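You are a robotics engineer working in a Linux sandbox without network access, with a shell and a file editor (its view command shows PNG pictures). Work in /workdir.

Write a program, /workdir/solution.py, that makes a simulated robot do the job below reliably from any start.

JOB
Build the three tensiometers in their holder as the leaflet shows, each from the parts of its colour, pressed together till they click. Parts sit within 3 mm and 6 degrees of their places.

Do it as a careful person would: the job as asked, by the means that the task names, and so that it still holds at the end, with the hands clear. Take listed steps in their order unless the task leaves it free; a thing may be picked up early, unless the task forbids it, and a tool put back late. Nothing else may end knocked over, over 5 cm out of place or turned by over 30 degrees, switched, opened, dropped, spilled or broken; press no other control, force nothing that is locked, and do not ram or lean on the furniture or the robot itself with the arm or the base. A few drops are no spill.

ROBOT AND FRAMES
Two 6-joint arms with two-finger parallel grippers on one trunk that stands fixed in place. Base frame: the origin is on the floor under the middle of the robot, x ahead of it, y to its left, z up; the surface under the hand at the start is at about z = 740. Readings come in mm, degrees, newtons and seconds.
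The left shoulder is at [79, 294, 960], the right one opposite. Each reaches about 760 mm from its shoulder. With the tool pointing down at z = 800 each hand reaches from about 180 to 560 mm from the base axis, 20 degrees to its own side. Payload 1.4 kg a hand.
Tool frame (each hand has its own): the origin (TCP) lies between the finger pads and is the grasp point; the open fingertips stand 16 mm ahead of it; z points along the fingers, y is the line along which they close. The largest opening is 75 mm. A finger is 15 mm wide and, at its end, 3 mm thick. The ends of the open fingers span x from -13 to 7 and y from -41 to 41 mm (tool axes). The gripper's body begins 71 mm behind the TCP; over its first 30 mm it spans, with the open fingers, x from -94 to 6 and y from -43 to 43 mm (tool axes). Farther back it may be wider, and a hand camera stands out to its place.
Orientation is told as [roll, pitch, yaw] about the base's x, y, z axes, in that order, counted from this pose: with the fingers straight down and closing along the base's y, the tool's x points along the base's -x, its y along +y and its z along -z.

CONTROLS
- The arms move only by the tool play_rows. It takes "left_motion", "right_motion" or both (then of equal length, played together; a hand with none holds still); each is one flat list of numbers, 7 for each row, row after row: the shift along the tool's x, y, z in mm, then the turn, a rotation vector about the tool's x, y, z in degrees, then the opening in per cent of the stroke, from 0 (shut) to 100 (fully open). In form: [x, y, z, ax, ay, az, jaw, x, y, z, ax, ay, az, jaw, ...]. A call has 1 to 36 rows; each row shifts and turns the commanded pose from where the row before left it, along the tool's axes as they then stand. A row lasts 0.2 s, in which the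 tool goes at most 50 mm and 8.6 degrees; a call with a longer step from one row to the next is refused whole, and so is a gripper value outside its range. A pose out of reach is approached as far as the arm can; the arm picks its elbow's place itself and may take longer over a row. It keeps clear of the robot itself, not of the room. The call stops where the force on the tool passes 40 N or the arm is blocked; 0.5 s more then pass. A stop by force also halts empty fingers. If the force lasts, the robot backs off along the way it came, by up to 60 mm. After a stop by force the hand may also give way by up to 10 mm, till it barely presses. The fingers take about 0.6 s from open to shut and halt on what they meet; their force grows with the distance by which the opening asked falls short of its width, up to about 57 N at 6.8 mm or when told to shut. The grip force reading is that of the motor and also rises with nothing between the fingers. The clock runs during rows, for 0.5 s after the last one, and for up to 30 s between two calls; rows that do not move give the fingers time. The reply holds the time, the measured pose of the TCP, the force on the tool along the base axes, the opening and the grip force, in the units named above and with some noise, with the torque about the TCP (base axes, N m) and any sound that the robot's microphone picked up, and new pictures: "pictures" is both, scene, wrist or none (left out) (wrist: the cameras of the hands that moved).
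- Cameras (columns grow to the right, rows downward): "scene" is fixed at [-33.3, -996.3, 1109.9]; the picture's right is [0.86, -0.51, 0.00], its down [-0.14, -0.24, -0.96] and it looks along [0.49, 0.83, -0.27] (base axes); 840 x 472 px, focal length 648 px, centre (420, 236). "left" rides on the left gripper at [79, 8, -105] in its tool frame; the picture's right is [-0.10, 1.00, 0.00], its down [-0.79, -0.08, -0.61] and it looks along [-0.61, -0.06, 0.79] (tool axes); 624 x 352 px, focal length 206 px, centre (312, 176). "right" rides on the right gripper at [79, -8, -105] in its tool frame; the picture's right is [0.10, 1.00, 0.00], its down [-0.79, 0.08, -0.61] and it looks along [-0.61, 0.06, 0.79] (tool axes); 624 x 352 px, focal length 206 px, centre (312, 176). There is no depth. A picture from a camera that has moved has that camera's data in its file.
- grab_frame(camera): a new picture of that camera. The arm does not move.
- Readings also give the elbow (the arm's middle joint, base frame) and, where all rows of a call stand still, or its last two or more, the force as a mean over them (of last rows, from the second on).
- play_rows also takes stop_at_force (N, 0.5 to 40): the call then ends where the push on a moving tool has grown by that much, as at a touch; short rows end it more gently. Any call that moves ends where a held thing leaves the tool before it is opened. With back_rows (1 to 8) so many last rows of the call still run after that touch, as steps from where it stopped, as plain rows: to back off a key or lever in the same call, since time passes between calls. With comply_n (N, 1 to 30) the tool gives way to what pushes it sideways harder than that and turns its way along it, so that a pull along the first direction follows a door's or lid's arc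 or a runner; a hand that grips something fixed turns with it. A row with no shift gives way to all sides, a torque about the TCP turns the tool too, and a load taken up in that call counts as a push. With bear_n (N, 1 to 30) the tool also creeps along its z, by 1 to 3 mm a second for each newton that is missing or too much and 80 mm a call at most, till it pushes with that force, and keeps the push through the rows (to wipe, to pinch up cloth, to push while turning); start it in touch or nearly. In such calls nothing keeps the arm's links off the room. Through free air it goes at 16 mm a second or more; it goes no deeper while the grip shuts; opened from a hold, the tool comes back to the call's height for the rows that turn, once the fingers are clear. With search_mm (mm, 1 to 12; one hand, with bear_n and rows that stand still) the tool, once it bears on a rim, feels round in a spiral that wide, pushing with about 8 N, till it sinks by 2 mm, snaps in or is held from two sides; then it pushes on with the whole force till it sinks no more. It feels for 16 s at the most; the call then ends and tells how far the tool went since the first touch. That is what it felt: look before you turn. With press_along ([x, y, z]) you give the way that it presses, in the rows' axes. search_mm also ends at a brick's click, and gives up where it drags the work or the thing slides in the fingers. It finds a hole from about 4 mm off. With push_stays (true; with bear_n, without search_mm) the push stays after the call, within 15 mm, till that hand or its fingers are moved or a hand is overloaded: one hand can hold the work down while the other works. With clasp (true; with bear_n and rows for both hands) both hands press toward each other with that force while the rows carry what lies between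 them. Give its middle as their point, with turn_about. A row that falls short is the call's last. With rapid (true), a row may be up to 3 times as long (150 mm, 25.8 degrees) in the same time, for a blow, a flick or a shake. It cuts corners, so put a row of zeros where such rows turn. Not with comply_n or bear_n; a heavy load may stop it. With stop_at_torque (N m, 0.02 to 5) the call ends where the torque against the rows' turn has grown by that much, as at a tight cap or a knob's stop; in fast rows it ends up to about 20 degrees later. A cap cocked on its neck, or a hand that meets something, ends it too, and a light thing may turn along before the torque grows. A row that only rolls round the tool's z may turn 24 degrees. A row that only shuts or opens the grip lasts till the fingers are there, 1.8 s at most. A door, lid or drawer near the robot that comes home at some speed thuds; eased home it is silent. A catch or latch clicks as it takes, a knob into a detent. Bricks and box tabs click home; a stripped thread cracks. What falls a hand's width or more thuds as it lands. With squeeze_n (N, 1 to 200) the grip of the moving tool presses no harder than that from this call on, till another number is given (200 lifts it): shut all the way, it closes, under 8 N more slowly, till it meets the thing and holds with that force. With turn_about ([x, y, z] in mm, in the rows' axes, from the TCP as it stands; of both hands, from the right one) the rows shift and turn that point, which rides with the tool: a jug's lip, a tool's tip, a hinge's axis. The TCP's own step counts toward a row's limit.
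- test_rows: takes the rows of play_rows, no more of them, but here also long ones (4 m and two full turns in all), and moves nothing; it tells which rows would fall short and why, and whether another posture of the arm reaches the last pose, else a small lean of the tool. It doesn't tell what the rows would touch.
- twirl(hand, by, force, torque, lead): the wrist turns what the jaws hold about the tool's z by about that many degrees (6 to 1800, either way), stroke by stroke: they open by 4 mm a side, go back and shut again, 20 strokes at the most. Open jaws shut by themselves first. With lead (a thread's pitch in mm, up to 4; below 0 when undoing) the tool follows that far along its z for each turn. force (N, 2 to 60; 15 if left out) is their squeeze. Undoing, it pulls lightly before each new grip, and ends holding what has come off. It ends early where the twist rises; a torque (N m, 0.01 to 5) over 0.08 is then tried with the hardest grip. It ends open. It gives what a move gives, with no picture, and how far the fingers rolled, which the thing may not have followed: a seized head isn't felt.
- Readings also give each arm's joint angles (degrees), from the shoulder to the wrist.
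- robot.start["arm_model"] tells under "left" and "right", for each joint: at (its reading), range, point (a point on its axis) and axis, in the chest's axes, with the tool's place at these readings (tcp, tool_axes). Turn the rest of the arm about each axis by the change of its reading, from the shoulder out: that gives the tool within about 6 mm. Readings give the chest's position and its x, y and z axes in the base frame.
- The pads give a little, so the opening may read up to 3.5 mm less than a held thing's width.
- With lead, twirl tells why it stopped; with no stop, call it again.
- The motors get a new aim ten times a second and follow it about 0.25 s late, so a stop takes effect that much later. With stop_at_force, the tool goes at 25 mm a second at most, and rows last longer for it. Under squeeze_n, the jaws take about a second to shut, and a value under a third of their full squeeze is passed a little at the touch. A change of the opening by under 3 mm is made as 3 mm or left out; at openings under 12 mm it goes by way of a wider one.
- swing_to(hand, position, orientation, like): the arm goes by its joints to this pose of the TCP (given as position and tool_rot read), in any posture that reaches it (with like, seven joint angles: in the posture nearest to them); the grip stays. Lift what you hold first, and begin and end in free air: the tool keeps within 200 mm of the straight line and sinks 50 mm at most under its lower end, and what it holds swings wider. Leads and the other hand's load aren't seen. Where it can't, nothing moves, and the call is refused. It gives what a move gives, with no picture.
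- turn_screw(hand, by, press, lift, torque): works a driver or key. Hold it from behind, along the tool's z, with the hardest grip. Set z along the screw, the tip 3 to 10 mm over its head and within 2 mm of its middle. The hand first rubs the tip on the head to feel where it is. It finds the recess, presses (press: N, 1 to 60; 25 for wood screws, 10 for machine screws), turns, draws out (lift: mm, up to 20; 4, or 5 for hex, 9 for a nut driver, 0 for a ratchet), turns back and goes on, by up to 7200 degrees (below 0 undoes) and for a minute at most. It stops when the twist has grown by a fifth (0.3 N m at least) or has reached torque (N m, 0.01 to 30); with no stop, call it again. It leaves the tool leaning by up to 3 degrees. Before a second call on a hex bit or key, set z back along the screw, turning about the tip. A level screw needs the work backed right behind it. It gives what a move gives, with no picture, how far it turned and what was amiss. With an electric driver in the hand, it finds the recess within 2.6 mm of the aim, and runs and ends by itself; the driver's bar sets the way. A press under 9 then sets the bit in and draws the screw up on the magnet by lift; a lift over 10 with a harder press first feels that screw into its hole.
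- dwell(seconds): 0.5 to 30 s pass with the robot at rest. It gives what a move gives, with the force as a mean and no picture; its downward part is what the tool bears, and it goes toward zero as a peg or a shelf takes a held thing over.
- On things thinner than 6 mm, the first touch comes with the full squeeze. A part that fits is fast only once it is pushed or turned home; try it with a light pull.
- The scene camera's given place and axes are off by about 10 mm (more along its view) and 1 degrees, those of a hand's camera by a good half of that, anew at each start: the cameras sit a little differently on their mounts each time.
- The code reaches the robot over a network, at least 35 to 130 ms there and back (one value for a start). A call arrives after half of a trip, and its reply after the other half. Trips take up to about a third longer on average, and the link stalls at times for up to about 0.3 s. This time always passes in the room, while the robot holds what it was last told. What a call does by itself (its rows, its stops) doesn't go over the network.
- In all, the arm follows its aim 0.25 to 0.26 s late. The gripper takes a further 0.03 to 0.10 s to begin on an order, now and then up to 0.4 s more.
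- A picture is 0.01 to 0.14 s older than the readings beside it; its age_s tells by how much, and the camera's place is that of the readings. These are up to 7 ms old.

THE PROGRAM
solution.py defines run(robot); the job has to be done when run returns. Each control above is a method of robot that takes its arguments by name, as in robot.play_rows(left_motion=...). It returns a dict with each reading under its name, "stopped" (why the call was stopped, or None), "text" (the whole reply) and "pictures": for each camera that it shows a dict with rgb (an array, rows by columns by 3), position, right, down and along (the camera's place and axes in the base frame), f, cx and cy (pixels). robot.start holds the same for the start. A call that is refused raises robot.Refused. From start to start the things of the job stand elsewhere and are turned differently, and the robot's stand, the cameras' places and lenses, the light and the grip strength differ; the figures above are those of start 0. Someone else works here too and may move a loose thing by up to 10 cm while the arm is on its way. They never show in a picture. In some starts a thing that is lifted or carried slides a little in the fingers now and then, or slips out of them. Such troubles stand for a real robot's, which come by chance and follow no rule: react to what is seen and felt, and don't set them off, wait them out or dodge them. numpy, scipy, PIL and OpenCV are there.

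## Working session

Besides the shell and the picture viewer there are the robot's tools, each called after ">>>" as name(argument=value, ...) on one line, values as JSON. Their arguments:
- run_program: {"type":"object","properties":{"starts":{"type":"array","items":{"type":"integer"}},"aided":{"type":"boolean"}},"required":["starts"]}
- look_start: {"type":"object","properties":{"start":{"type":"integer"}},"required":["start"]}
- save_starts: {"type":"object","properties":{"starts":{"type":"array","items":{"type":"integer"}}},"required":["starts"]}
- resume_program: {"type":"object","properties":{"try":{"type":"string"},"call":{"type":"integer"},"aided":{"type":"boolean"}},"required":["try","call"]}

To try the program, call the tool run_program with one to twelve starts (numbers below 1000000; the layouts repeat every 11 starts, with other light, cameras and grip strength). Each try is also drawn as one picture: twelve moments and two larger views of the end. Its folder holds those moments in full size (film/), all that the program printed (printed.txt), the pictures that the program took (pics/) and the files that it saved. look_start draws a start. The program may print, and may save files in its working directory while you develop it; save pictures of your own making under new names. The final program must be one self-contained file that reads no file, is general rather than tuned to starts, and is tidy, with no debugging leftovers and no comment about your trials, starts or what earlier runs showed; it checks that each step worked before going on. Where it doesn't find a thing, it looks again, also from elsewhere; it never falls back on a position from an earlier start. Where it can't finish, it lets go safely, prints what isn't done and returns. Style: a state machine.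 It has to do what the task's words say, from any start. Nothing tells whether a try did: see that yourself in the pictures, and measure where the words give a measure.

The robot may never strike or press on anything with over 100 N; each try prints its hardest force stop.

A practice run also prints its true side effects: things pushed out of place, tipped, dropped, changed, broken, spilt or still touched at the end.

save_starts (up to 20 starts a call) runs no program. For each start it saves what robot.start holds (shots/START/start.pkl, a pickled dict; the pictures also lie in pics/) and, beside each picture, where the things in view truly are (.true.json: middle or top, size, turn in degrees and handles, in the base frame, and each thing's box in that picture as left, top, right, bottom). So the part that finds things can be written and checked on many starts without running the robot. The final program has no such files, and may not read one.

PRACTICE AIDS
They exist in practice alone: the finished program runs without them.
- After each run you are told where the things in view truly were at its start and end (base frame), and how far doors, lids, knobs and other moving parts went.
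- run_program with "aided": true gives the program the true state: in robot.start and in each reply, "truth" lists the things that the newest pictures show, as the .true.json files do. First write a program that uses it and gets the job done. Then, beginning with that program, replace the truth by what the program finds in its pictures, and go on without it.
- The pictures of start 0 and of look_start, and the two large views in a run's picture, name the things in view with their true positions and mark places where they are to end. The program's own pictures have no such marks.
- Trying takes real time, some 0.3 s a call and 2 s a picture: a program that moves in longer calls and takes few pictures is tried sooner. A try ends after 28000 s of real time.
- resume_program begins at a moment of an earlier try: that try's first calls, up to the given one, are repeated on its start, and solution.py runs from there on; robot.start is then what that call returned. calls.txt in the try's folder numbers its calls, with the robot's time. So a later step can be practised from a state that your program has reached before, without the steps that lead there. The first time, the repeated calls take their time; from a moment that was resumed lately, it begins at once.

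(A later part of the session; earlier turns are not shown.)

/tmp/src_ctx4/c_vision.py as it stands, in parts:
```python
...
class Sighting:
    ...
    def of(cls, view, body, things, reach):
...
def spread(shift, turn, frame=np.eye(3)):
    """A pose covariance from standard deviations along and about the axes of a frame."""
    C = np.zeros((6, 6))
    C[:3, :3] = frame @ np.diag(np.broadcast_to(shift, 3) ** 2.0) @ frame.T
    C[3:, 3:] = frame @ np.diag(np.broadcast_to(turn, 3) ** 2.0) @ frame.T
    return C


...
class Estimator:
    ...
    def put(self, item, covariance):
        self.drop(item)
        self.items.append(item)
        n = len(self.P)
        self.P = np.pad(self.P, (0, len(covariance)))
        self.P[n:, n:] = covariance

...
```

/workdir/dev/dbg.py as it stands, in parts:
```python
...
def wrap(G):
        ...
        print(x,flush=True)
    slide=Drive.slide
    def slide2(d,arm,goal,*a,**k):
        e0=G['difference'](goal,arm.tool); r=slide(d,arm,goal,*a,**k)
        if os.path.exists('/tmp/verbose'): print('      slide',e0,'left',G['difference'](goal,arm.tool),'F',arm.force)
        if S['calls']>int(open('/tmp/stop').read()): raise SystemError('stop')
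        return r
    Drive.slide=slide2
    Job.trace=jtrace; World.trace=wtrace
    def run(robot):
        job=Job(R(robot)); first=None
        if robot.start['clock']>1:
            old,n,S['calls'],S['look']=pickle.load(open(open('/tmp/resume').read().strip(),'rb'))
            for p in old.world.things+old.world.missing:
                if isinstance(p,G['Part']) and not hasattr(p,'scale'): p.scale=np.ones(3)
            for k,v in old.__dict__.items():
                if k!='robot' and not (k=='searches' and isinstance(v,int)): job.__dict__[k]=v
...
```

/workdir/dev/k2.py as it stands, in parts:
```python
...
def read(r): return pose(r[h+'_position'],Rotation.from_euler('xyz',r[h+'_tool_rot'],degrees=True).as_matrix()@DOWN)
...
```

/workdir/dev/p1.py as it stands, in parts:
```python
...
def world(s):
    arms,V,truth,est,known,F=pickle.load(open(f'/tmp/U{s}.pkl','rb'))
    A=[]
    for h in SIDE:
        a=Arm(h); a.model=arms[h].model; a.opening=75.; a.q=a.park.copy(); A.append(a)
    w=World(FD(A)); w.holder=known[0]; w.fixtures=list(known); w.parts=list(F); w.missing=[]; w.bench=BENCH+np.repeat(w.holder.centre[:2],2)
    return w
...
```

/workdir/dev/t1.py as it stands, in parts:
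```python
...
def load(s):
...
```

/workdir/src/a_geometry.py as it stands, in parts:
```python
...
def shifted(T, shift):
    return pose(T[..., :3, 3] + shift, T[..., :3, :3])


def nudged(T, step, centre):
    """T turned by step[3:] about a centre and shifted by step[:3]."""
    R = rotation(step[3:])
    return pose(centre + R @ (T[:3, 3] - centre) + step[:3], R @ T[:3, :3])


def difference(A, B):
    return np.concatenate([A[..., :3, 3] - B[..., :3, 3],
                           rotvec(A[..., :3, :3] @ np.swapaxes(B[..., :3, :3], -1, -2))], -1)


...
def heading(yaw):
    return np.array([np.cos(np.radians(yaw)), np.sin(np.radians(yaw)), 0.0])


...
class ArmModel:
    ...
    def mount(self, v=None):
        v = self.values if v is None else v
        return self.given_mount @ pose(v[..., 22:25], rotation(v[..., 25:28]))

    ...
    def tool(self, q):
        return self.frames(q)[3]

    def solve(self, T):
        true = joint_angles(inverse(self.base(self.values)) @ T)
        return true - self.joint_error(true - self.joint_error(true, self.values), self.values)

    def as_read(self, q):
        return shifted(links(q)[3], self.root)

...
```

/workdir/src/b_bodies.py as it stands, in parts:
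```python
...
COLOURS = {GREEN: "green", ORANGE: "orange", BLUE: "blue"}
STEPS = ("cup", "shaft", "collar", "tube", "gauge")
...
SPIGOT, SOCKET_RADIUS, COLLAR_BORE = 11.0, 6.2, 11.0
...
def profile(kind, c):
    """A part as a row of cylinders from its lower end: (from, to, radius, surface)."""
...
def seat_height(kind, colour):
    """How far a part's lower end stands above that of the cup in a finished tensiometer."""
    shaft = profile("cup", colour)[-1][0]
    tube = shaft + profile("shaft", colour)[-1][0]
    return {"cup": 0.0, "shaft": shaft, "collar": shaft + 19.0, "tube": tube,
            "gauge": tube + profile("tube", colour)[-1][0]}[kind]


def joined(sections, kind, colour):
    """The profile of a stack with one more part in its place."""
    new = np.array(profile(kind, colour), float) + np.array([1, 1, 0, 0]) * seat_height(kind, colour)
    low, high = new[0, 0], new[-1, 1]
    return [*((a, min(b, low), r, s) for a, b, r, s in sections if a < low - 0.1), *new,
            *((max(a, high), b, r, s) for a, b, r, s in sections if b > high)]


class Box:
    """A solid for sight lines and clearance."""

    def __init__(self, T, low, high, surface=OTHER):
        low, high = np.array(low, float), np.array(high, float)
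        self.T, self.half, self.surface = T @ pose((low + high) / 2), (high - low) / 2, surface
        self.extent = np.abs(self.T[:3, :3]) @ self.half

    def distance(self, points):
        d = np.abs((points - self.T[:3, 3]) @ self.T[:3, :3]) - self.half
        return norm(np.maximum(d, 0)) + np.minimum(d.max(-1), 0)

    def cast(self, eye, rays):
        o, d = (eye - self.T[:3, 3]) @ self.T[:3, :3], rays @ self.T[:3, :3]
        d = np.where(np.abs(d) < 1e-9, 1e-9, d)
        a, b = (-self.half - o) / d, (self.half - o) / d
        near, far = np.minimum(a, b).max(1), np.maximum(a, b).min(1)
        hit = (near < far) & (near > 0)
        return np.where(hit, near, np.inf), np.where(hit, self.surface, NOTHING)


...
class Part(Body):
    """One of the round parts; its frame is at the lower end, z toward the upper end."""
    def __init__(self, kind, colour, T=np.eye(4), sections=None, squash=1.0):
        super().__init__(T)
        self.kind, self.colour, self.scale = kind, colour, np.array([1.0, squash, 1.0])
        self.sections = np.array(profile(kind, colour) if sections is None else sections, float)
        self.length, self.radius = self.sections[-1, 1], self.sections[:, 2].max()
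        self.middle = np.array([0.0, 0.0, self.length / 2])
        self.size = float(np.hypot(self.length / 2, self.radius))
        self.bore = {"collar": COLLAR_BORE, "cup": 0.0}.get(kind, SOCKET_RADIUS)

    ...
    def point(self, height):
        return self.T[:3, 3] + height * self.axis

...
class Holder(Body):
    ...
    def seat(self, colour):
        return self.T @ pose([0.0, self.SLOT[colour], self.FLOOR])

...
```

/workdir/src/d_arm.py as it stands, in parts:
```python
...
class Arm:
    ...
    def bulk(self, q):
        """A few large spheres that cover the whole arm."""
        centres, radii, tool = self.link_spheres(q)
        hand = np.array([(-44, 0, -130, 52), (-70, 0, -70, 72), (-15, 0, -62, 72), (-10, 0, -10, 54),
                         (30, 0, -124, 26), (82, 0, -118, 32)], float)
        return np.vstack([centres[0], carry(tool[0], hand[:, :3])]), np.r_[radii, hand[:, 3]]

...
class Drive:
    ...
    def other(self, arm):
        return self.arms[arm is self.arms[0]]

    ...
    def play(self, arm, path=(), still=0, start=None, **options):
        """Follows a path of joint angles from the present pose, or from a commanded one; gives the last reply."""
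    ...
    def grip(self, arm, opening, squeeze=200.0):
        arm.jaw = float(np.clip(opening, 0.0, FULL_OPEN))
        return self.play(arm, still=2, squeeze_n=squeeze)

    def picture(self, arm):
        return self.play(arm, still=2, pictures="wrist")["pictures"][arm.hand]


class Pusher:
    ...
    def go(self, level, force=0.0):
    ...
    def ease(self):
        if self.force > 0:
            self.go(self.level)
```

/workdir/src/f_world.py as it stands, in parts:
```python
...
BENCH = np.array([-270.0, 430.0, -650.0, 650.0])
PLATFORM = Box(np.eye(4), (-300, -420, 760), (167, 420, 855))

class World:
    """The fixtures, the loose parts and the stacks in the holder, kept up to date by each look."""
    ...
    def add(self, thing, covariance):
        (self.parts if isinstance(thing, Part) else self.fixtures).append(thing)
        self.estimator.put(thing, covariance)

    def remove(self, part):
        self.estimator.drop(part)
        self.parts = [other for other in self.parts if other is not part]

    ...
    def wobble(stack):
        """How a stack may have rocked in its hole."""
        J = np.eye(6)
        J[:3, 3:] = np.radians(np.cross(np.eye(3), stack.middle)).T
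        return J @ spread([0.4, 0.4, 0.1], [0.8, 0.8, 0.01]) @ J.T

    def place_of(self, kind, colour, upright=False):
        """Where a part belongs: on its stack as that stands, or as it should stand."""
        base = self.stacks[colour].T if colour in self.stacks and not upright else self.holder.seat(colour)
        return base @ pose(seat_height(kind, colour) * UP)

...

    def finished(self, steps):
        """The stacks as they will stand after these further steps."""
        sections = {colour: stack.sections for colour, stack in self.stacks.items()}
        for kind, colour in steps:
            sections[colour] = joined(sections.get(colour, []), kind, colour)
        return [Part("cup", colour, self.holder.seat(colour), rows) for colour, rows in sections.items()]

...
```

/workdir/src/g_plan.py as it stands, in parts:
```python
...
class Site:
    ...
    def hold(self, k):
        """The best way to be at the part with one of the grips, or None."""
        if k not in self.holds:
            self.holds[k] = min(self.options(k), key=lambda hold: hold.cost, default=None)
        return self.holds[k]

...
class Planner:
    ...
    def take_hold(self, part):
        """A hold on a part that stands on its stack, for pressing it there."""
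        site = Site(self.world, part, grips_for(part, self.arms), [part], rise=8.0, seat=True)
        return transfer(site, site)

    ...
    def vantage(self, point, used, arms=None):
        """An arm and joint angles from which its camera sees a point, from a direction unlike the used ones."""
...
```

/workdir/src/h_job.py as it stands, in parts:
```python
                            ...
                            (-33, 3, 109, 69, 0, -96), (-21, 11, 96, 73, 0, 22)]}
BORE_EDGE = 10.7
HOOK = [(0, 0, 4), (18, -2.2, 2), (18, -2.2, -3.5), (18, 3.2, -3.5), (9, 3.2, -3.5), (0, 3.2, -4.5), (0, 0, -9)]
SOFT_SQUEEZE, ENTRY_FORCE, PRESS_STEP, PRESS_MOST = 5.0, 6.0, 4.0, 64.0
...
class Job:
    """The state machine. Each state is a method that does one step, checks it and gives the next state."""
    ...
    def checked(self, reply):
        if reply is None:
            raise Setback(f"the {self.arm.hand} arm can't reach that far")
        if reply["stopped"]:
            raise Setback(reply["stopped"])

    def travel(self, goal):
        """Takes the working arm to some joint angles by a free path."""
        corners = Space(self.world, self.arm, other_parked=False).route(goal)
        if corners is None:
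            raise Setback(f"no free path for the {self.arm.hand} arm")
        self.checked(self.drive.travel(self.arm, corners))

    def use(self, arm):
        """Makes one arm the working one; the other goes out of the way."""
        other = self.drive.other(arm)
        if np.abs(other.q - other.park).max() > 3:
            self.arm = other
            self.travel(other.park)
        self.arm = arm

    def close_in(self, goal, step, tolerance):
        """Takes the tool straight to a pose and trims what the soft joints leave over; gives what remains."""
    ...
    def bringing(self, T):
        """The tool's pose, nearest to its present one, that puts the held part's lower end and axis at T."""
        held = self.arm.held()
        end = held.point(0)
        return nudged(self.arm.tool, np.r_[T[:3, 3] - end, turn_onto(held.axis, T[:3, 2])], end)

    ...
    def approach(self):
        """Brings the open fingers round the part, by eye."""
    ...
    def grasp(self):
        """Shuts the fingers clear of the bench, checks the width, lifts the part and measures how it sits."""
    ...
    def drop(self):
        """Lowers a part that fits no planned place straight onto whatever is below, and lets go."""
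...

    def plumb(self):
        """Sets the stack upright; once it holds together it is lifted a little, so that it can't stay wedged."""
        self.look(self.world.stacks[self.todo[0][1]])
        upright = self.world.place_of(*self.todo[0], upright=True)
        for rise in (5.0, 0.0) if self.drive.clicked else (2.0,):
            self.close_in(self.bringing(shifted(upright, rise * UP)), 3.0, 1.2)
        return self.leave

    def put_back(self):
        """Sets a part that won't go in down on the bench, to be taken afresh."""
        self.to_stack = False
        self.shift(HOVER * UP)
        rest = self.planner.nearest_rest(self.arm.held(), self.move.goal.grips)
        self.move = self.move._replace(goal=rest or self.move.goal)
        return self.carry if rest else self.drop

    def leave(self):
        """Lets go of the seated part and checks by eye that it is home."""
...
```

```bash
cd /workdir; python - <<'E'
def sub(f,a,b,n=1):
    s=open(f).read(); assert s.count(a)>=1,(f,a); open(f,'w').write(s.replace(a,b,n))
def between(f,a,b,new):
    s=open(f).read(); i=s.index(a); j=s.index(b,i) if b else len(s); open(f,'w').write(s[:i]+new+s[j:])
W='src/f_world.py'; J='src/h_job.py'; B='src/b_bodies.py'
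sub(W,"(-300, -420, 760), (167, 420, 855))","(-300, -432, 760), (170, 432, 857))")
between(B,"def joined(","class Box:",'''def stack_profile(top, colour):
    """The profile of a tensiometer that is built up to and with one kind of part."""
    sections = []
    for kind in STEPS[:STEPS.index(top) + 1]:
        new = np.array(profile(kind, colour), float) + np.array([1, 1, 0, 0]) * seat_height(kind, colour)
        low, high = new[0, 0], new[-1, 1]
        sections = [*((a, min(b, low), r, s) for a, b, r, s in sections if a < low - 0.1), *new,
                    *((max(a, high), b, r, s) for a, b, r, s in sections if b > high)]
    return sections


''')
between(W,"    def finished(self, steps):",None,'''    def stack(self, top, colour):
        return Part(top, colour, self.holder.seat(colour), stack_profile(top, colour))

    def finished(self, steps):
        """The stacks as they will stand after these further steps."""
        return [self.stack(top, colour) for colour, top in {colour: kind for kind, colour in steps}.items()]

    def build(self, top, colour):
        """Records which part is now the topmost of a stack."""
        self.estimator.drop(self.stacks.get(colour))
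        self.stacks[colour] = self.stack(top, colour)
        self.estimator.put(self.stacks[colour], self.wobble(self.stacks[colour]))

    def detach_gauge(self, colour):
        """Counts the gauge of a finished stack as a loose part again, so that it can be taken hold of."""
        T, gauge = self.stacks[colour].T, Part("gauge", colour, self.place_of("gauge", colour))
        self.build("tube", colour)
        self.stacks[colour].T = T
        self.add(gauge, spread(1.0, 1.0))
        return gauge
''')
sub(W,'''        self.estimator.drop(self.stacks.get(colour))''','''        self.estimator.drop(self.stacks.get(colour))''')
sub(B,"self.bore = {\"collar\": COLLAR_BORE, \"cup\": 0.0}.get(kind, SOCKET_RADIUS)","self.bore = {\"collar\": COLLAR_BORE, \"cup\": 0.0, \"stack\": 0.0}.get(kind, SOCKET_RADIUS)")
sub(W,"return Part(top, colour, self.holder.seat(colour), stack_profile(top, colour))","return Part(\"stack\", colour, self.holder.seat(colour), stack_profile(top, colour))")
between(J,"    def plumb(self):","    def put_back(self):",'''    def plumb(self):
        """Sways the stack once round in a light grip, which frees its foot from the hole's wall, and centres it."""
        arm, upright, foot = self.arm, self.pusher.seated, self.world.holder.seat(self.todo[0][1])[:3, 3]
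        self.drive.grip(arm, 0, SOFT_SQUEEZE)
        sway = [nudged(upright, np.r_[0, 0, 0, SWAY * heading(yaw)], foot) for yaw in range(0, 480, 30)]
        self.checked(self.drive.play(arm, arm.solve(np.array([*sway, upright])), still=1, start=self.pusher.commanded))
        self.close_in(upright, 3.0, 1.2)
        return self.leave

''')
sub(J,"BORE_EDGE = 10.7","BORE_EDGE, SWAY = 10.7, 1.2")
# recording of in-hand looks
sub('dev/dbg.py',"    Job.trace=jtrace;","""    ml=World.measure_load
    def ml2(w,arm,view):
        rec=dict(rgb=view.rgb.astype(np.uint8),f=view.f,c=view.c,given=view.given,hand=arm.hand,values=arm.model.values.copy(),opening=arm.opening,other=view.other_arm,light=view.light,
                 taken=arm.taken.copy(),kind=arm.load.kind,colour=arm.load.colour,stacks=[(s.colour,s.T,s.sections) for s in w.stacks.values()],first=arm.load.__dict__.setdefault('first',arm.taken.copy()),n=S['look']+1)
        ml(w,arm,view); rec['result']=arm.load.T.copy(); pickle.dump(rec,open('load_%03d.pkl'%rec['n'],'wb'))
    World.measure_load=ml2
    Job.trace=jtrace;""")
E
python build.py dev
cat > /tmp/exp.py <<'E'
import pickle
rng=np.random.default_rng(2); w=job.world; recs=[]
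def truth():
    r=job.robot.r.grab_frame(camera='scene')
    return sorted([t['centre'] for t in r['truth'] if t['name']=='vacuum gauge'],key=lambda c:-c[1])
def snaps():
    out=[]
    for colour,stack in w.stacks.items():
        used=[]
        for _ in range(3):
            arm,q=job.planner.vantage(stack.point(stack.length-50),used)
            job.use(arm); job.travel(q); pic=job.drive.picture(arm); o=job.drive.other(arm)
            out.append((colour,pic,arm.hand,arm.opening,o.bulk(o.q),arm.light)); used.append((arm.tool@arm.model.mount())[:3,3])
    return out
def record():
    t=truth(); s=snaps(); r=job.drive.robot; job.drive.robot=None
    pickle.dump((w,s,t),open('meas_%d.pkl'%len(recs),'wb')); job.drive.robot=r; recs.append(1)
record()
for trial in range(15):
    colour=list(COLOURS)[trial%3]
    g=w.detach_gauge(colour); job.todo=[('gauge',colour)]; job.in_place=job.to_stack=True; job.pressed=False
    job.move=job.planner.take_hold(g); job.drive.clicked=True
    st=job.approach()
    if st.__name__!='grasp': print('no grasp',st.__name__); w.remove(g); w.build('gauge',colour); continue
    job.grasp(); p=job.pusher; p.seated=job.bringing(w.place_of('gauge',colour,upright=True))
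    d=heading(rng.uniform(0,360))*w.stacks[colour].length*0.065
    for F in (12,24): p.go(0,F)
    p.ease(); job.drive.play(job.arm,job.arm.solve(np.array([shifted(p.seated,k*d) for k in (0.3,0.6,1,1,1,0.6,0.3)])),still=1,start=p.commanded)
    p.commanded=job.arm.model.as_read(job.arm.solve(shifted(p.seated,0.3*d)))
    t0=truth()[trial%3]
    do=trial not in (6,7,8)
    if do: job.plumb()
    t1=truth()[trial%3]; b=job.arm.tool
    job.drive.grip(job.arm,job.hold.opening); spring=difference(job.arm.tool,b)
    job.leave(); t2=truth()[trial%3]
    print('TRIAL',trial,job.arm.hand,'d',d[:2].round(),'plumb' if do else 'none','held',t0,t1,'after',t2,'spring',spring.round(1))
    if trial in (2,8): record()
E
echo /workdir/runs/027_start3/ck_0622.pkl > /tmp/resume; ls runs/027_start3/ck_06*
```

```text
2387 lines
runs/027_start3/ck_0622.pkl
```

>>> resume_program(try="027_start3", call=622, aided=true)

```text
start 3: the program ran to its end; ended at 1569 s after 382 calls; force stops 0; side effects: none; picture: runs/028_start3/film.png
truly, at the start (base frame, mm): ceramic cup middle [345.0, 353.0, 778.0], turned 119.0 degrees; drip collar middle [324.0, 111.0, 746.0], turned -93.0 degrees; ceramic cup middle [484.0, 236.0, 790.0], turned 36.0 degrees; drip collar middle [364.0, -73.0, 746.0], turned -48.0 degrees; ceramic cup middle [473.0, -153.0, 790.0], turned -166.0 degrees; drip collar middle [410.0, -274.0, 746.0], turned 68.0 degrees; shaft middle [423.0, -23.0, 751.0], turned 155.0 degrees; sight tube middle [314.0, -366.0, 753.0], turned -142.0 degrees; vacuum gauge middle [352.0, -170.0, 757.0], turned 142.0 degrees; shaft middle [536.0, 251.0, 807.0], turned -87.0 degrees; sight tube middle [302.0, -442.0, 753.0], turned -150.0 degrees; vacuum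 gauge middle [572.0, -344.0, 757.0], turned -161.0 degrees; shaft middle [531.0, 333.0, 827.0], turned -87.0 degrees; sight tube middle [593.0, -193.0, 753.0], turned 101.0 degrees; vacuum gauge middle [437.0, -406.0, 769.0], turned 143.0 degrees; cup rack middle [491.0, 249.0, 757.0], turned -87.0 degrees
truly, at the end (base frame, mm): ceramic cup middle [515.0, -15.0, 790.0], turned 77.0 degrees; drip collar middle [515.0, -15.0, 842.0], turned -101.0 degrees; ceramic cup middle [515.0, -110.0, 790.0], turned 18.0 degrees; drip collar middle [515.0, -110.0, 842.0], turned -38.0 degrees; ceramic cup middle [515.0, -205.0, 790.0], turned -176.0 degrees; drip collar middle [516.0, -205.0, 842.0], turned 80.0 degrees; shaft middle [515.0, -15.0, 853.0], turned -133.0 degrees; sight tube middle [515.0, -15.0, 906.0], turned -153.0 degrees; vacuum gauge middle [515.0, -15.0, 942.0], turned 172.0 degrees; shaft middle [515.0, -110.0, 873.0], turned -126.0 degrees; sight tube middle [515.0, -110.0, 946.0], turned -162.0 degrees; vacuum gauge middle [515.0, -110.0, 982.0], turned -130.0 degrees; shaft middle [515.0, -205.0, 893.0], turned -142.0 degrees; sight tube middle [515.0, -205.0, 986.0], turned -137.0 degrees; vacuum gauge middle [515.0, -205.0, 1022.0], turned 165.0 degrees; cup rack middle [491.0, 249.0, 757.0], turned -87.0 degrees
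0, -111.0, 982.0] after [515.0, -109.0, 982.0] spring [-1.6 -0.6 -0.5 -0.1  0.7  0.3]
   look 162 target [49 71] c [ 510.6 -200.5 1019.6] t0.9
   look 163 target [36 67] c [ 510.8 -200.6 1019.3] t1.2
      push 0.0 12N h -1.9 [-3.8 -1.  -0.1 -0.5  1.  -0.3] [ 4.  2. 14.]  
      push 0.0 24N h -4.3 [-5.3 -1.8 -0.1 -0.7  1.7 -0.2] [-2. -1. 19.]  
      push 0.0 0N h -0.3 [-2.8 -1.2 -0.  -0.3  0.8 -0.2] [-6. -1. -0.]  
   look 164 target [ 97 112] c [ 514.6 -203.7  882.6] t0.1
   check 58/74 share 0.66 at 0.0 [ 0.3 -0.2  0.8] 2.0
TRIAL 11 right d [10. 14.] plumb held [511.0, -203.0, 1022.0] [513.0, -206.0, 1022.0] after [515.0, -205.0, 1022.0] spring [-0.2 -0.4 -0.5 -0.1  0.3 -0. ]
   look 165 target [52 61] c [515.7 -12.2 938.8] t2.2
   look 166 target [51 71] c [515.9 -12.4 939. ] t2.9
      push 0.0 12N h -3.9 [-3.2 -1.8  0.  -0.6  1.4  0. ] [-3. -2.  7.]  
      push 0.0 24N h -7.0 [-6.1 -3.3  0.1 -1.   1.7  0.2] [ 0.  0. 18.]  
      push 0.0 0N h -1.6 [-2.3 -1.1  0.  -0.3  0.8  0.2] [-5. -1. -0.]  
   look 167 target [ 81 100] c [513.7 -13.4 842.6] t0.7
   check 56/67 share 0.90 at 0.0 [0.2 0.1 0.5] 2.8
TRIAL 12 right d [-11.   5.] plumb held [508.0, -16.0, 942.0] [513.0, -18.0, 944.0] after [515.0, -15.0, 942.0] spring [ 1.7  0.5  1.2 -0.2 -0.3 -0. ]
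   look 168 target [55 70] c [ 516.3 -107.9  979.8] t1.1
   look 169 target [46 65] c [ 516.3 -108.   979.4] t1.7
      push 0.0 12N h -1.7 [-2.3 -0.   0.  -0.2  0.8  0.1] [ 3.  2. 13.]  
      push 0.0 24N h -4.1 [-4.  -0.9  0.1 -0.6  1.4  0.1] [-1.  0. 18.]  
      push 0.0 0N h 0.5 [-1.1  1.   0.  -0.1  0.4  0.1] [4. 2. 3.]  
   look 170 target [ 91 116] c [ 514.  -108.4  862.7] t0.4
   check 47/71 share 0.65 at 0.0 [ 0.2 -0.1  1.4] 1.8
TRIAL 13 right d [ -7. -13.] plumb held [511.0, -114.0, 982.0] [514.0, -111.0, 982.0] after [515.0, -110.0, 982.0] spring [-0.9 -0.9 -0.9 -0.   0.2  0. ]
   look 171 target [54 63] c [ 516.2 -204.4 1019.6] t1.4
   look 172 target [50 67] c [ 516.8 -204.4 1019.3] t2.1
      push 0.0 12N h -2.7 [-3.8 -0.4  0.   0.   1.3  0.1] [-5. -1.  7.]  
      push 0.0 24N h -4.8 [-5.6 -1.8  0.  -0.2  2.1  0.1] [-2.  1. 17.]  
      push 0.0 0N h -0.3 [-2.4 -0.4  0.   0.1  0.8 -0. ] [-1. -1. -1.]  
   look 173 target [ 81 100] c [ 514.8 -203.5  882.5] t0.4
   check 58/64 share 0.72 at 0.0 [0.7 0.1 0.1] 2.0
TRIAL 14 right d [-15.   8.] plumb held [507.0, -203.0, 1022.0] [512.0, -206.0, 1022.0] after [515.0, -205.0, 1022.0] spring [-0.1  0.2  0.1 -0.   0.   0.1]
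END real 1332 calls 956
```

```bash
cd /workdir; ls; ls /tmp/exp.py /tmp/stop /tmp/resume; wc -l src/*; grep TRIAL runs/028_start3/printed.txt
```

```text
build.py
dev
pics
runs
shots
solution.py
src
start0
v
/tmp/exp.py
/tmp/resume
/tmp/stop
      0 src/__pycache__
    237 src/a_geometry.py
    327 src/b_bodies.py
    372 src/c_vision.py
    195 src/d_arm.py
    225 src/e_finding.py
    215 src/f_world.py
    343 src/g_plan.py
    476 src/h_job.py
   2390 total
TRIAL 0 right d [-1. 12.] plumb held [510.0, -17.0, 942.0] [511.0, -18.0, 943.0] after [515.0, -14.0, 942.0] spring [ 2.4  1.1  0.3  0.2 -1.1  0.4]
TRIAL 1 right d [-4. 14.] plumb held [510.0, -110.0, 982.0] [513.0, -111.0, 982.0] after [515.0, -110.0, 982.0] spring [-0.1 -0.1  0.2  0.  -0.1 -0.1]
TRIAL 2 right d [  7. -16.] plumb held [511.0, -210.0, 1022.0] [512.0, -207.0, 1022.0] after [515.0, -204.0, 1022.0] spring [-0.4  0.3 -1.  -0.1 -0.3  0.1]
TRIAL 3 right d [10.  6.] plumb held [511.0, -17.0, 942.0] [513.0, -17.0, 942.0] after [515.0, -14.0, 942.0] spring [-1.8 -1.  -1.3  0.  -0.   0.1]
TRIAL 4 right d [-12.  -8.] plumb held [509.0, -111.0, 982.0] [513.0, -110.0, 982.0] after [515.0, -110.0, 982.0] spring [ 0.5 -0.3  0.7 -0.1 -0.   0.1]
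TRIAL 5 right d [ -2. -17.] plumb held [511.0, -209.0, 1022.0] [513.0, -206.0, 1022.0] after [515.0, -205.0, 1022.0] spring [-1.  -1.1  0.2 -0.2  0.5 -0.4]
TRIAL 6 right d [ 4. 11.] none held [510.0, -16.0, 942.0] [510.0, -16.0, 942.0] after [510.0, -15.0, 942.0] spring [ 2.4  2.1  2.7  0.5 -1.1 -0.1]
TRIAL 7 right d [13.  5.] none held [513.0, -111.0, 982.0] [513.0, -111.0, 982.0] after [515.0, -110.0, 982.0] spring [ 2.2  1.3 -2.   0.3 -0.6  0.1]
TRIAL 8 right d [-3. 17.] none held [509.0, -202.0, 1022.0] [509.0, -202.0, 1022.0] after [509.0, -202.0, 1022.0] spring [ 1.1  0.5  0.7 -0.  -0.2 -0. ]
TRIAL 9 right d [ -6. -10.] plumb held [509.0, -20.0, 942.0] [513.0, -17.0, 942.0] after [515.0, -15.0, 942.0] spring [-0.8 -1.3  0.7 -0.2  0.4  0. ]
TRIAL 10 right d [-13.  -5.] plumb held [509.0, -112.0, 982.0] [514.0, -111.0, 982.0] after [515.0, -109.0, 982.0] spring [-1.6 -0.6 -0.5 -0.1  0.7  0.3]
TRIAL 11 right d [10. 14.] plumb held [511.0, -203.0, 1022.0] [513.0, -206.0, 1022.0] after [515.0, -205.0, 1022.0] spring [-0.2 -0.4 -0.5 -0.1  0.3 -0. ]
TRIAL 12 right d [-11.   5.] plumb held [508.0, -16.0, 942.0] [513.0, -18.0, 944.0] after [515.0, -15.0, 942.0] spring [ 1.7  0.5  1.2 -0.2 -0.3 -0. ]
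TRIAL 13 right d [ -7. -13.] plumb held [511.0, -114.0, 982.0] [514.0, -111.0, 982.0] after [515.0, -110.0, 982.0] spring [-0.9 -0.9 -0.9 -0.   0.2  0. ]
TRIAL 14 right d [-15.   8.] plumb held [507.0, -203.0, 1022.0] [512.0, -206.0, 1022.0] after [515.0, -205.0, 1022.0] spring [-0.1  0.2  0.1 -0.   0.   0.1]wc: src/__pycache__: Is a directory
```

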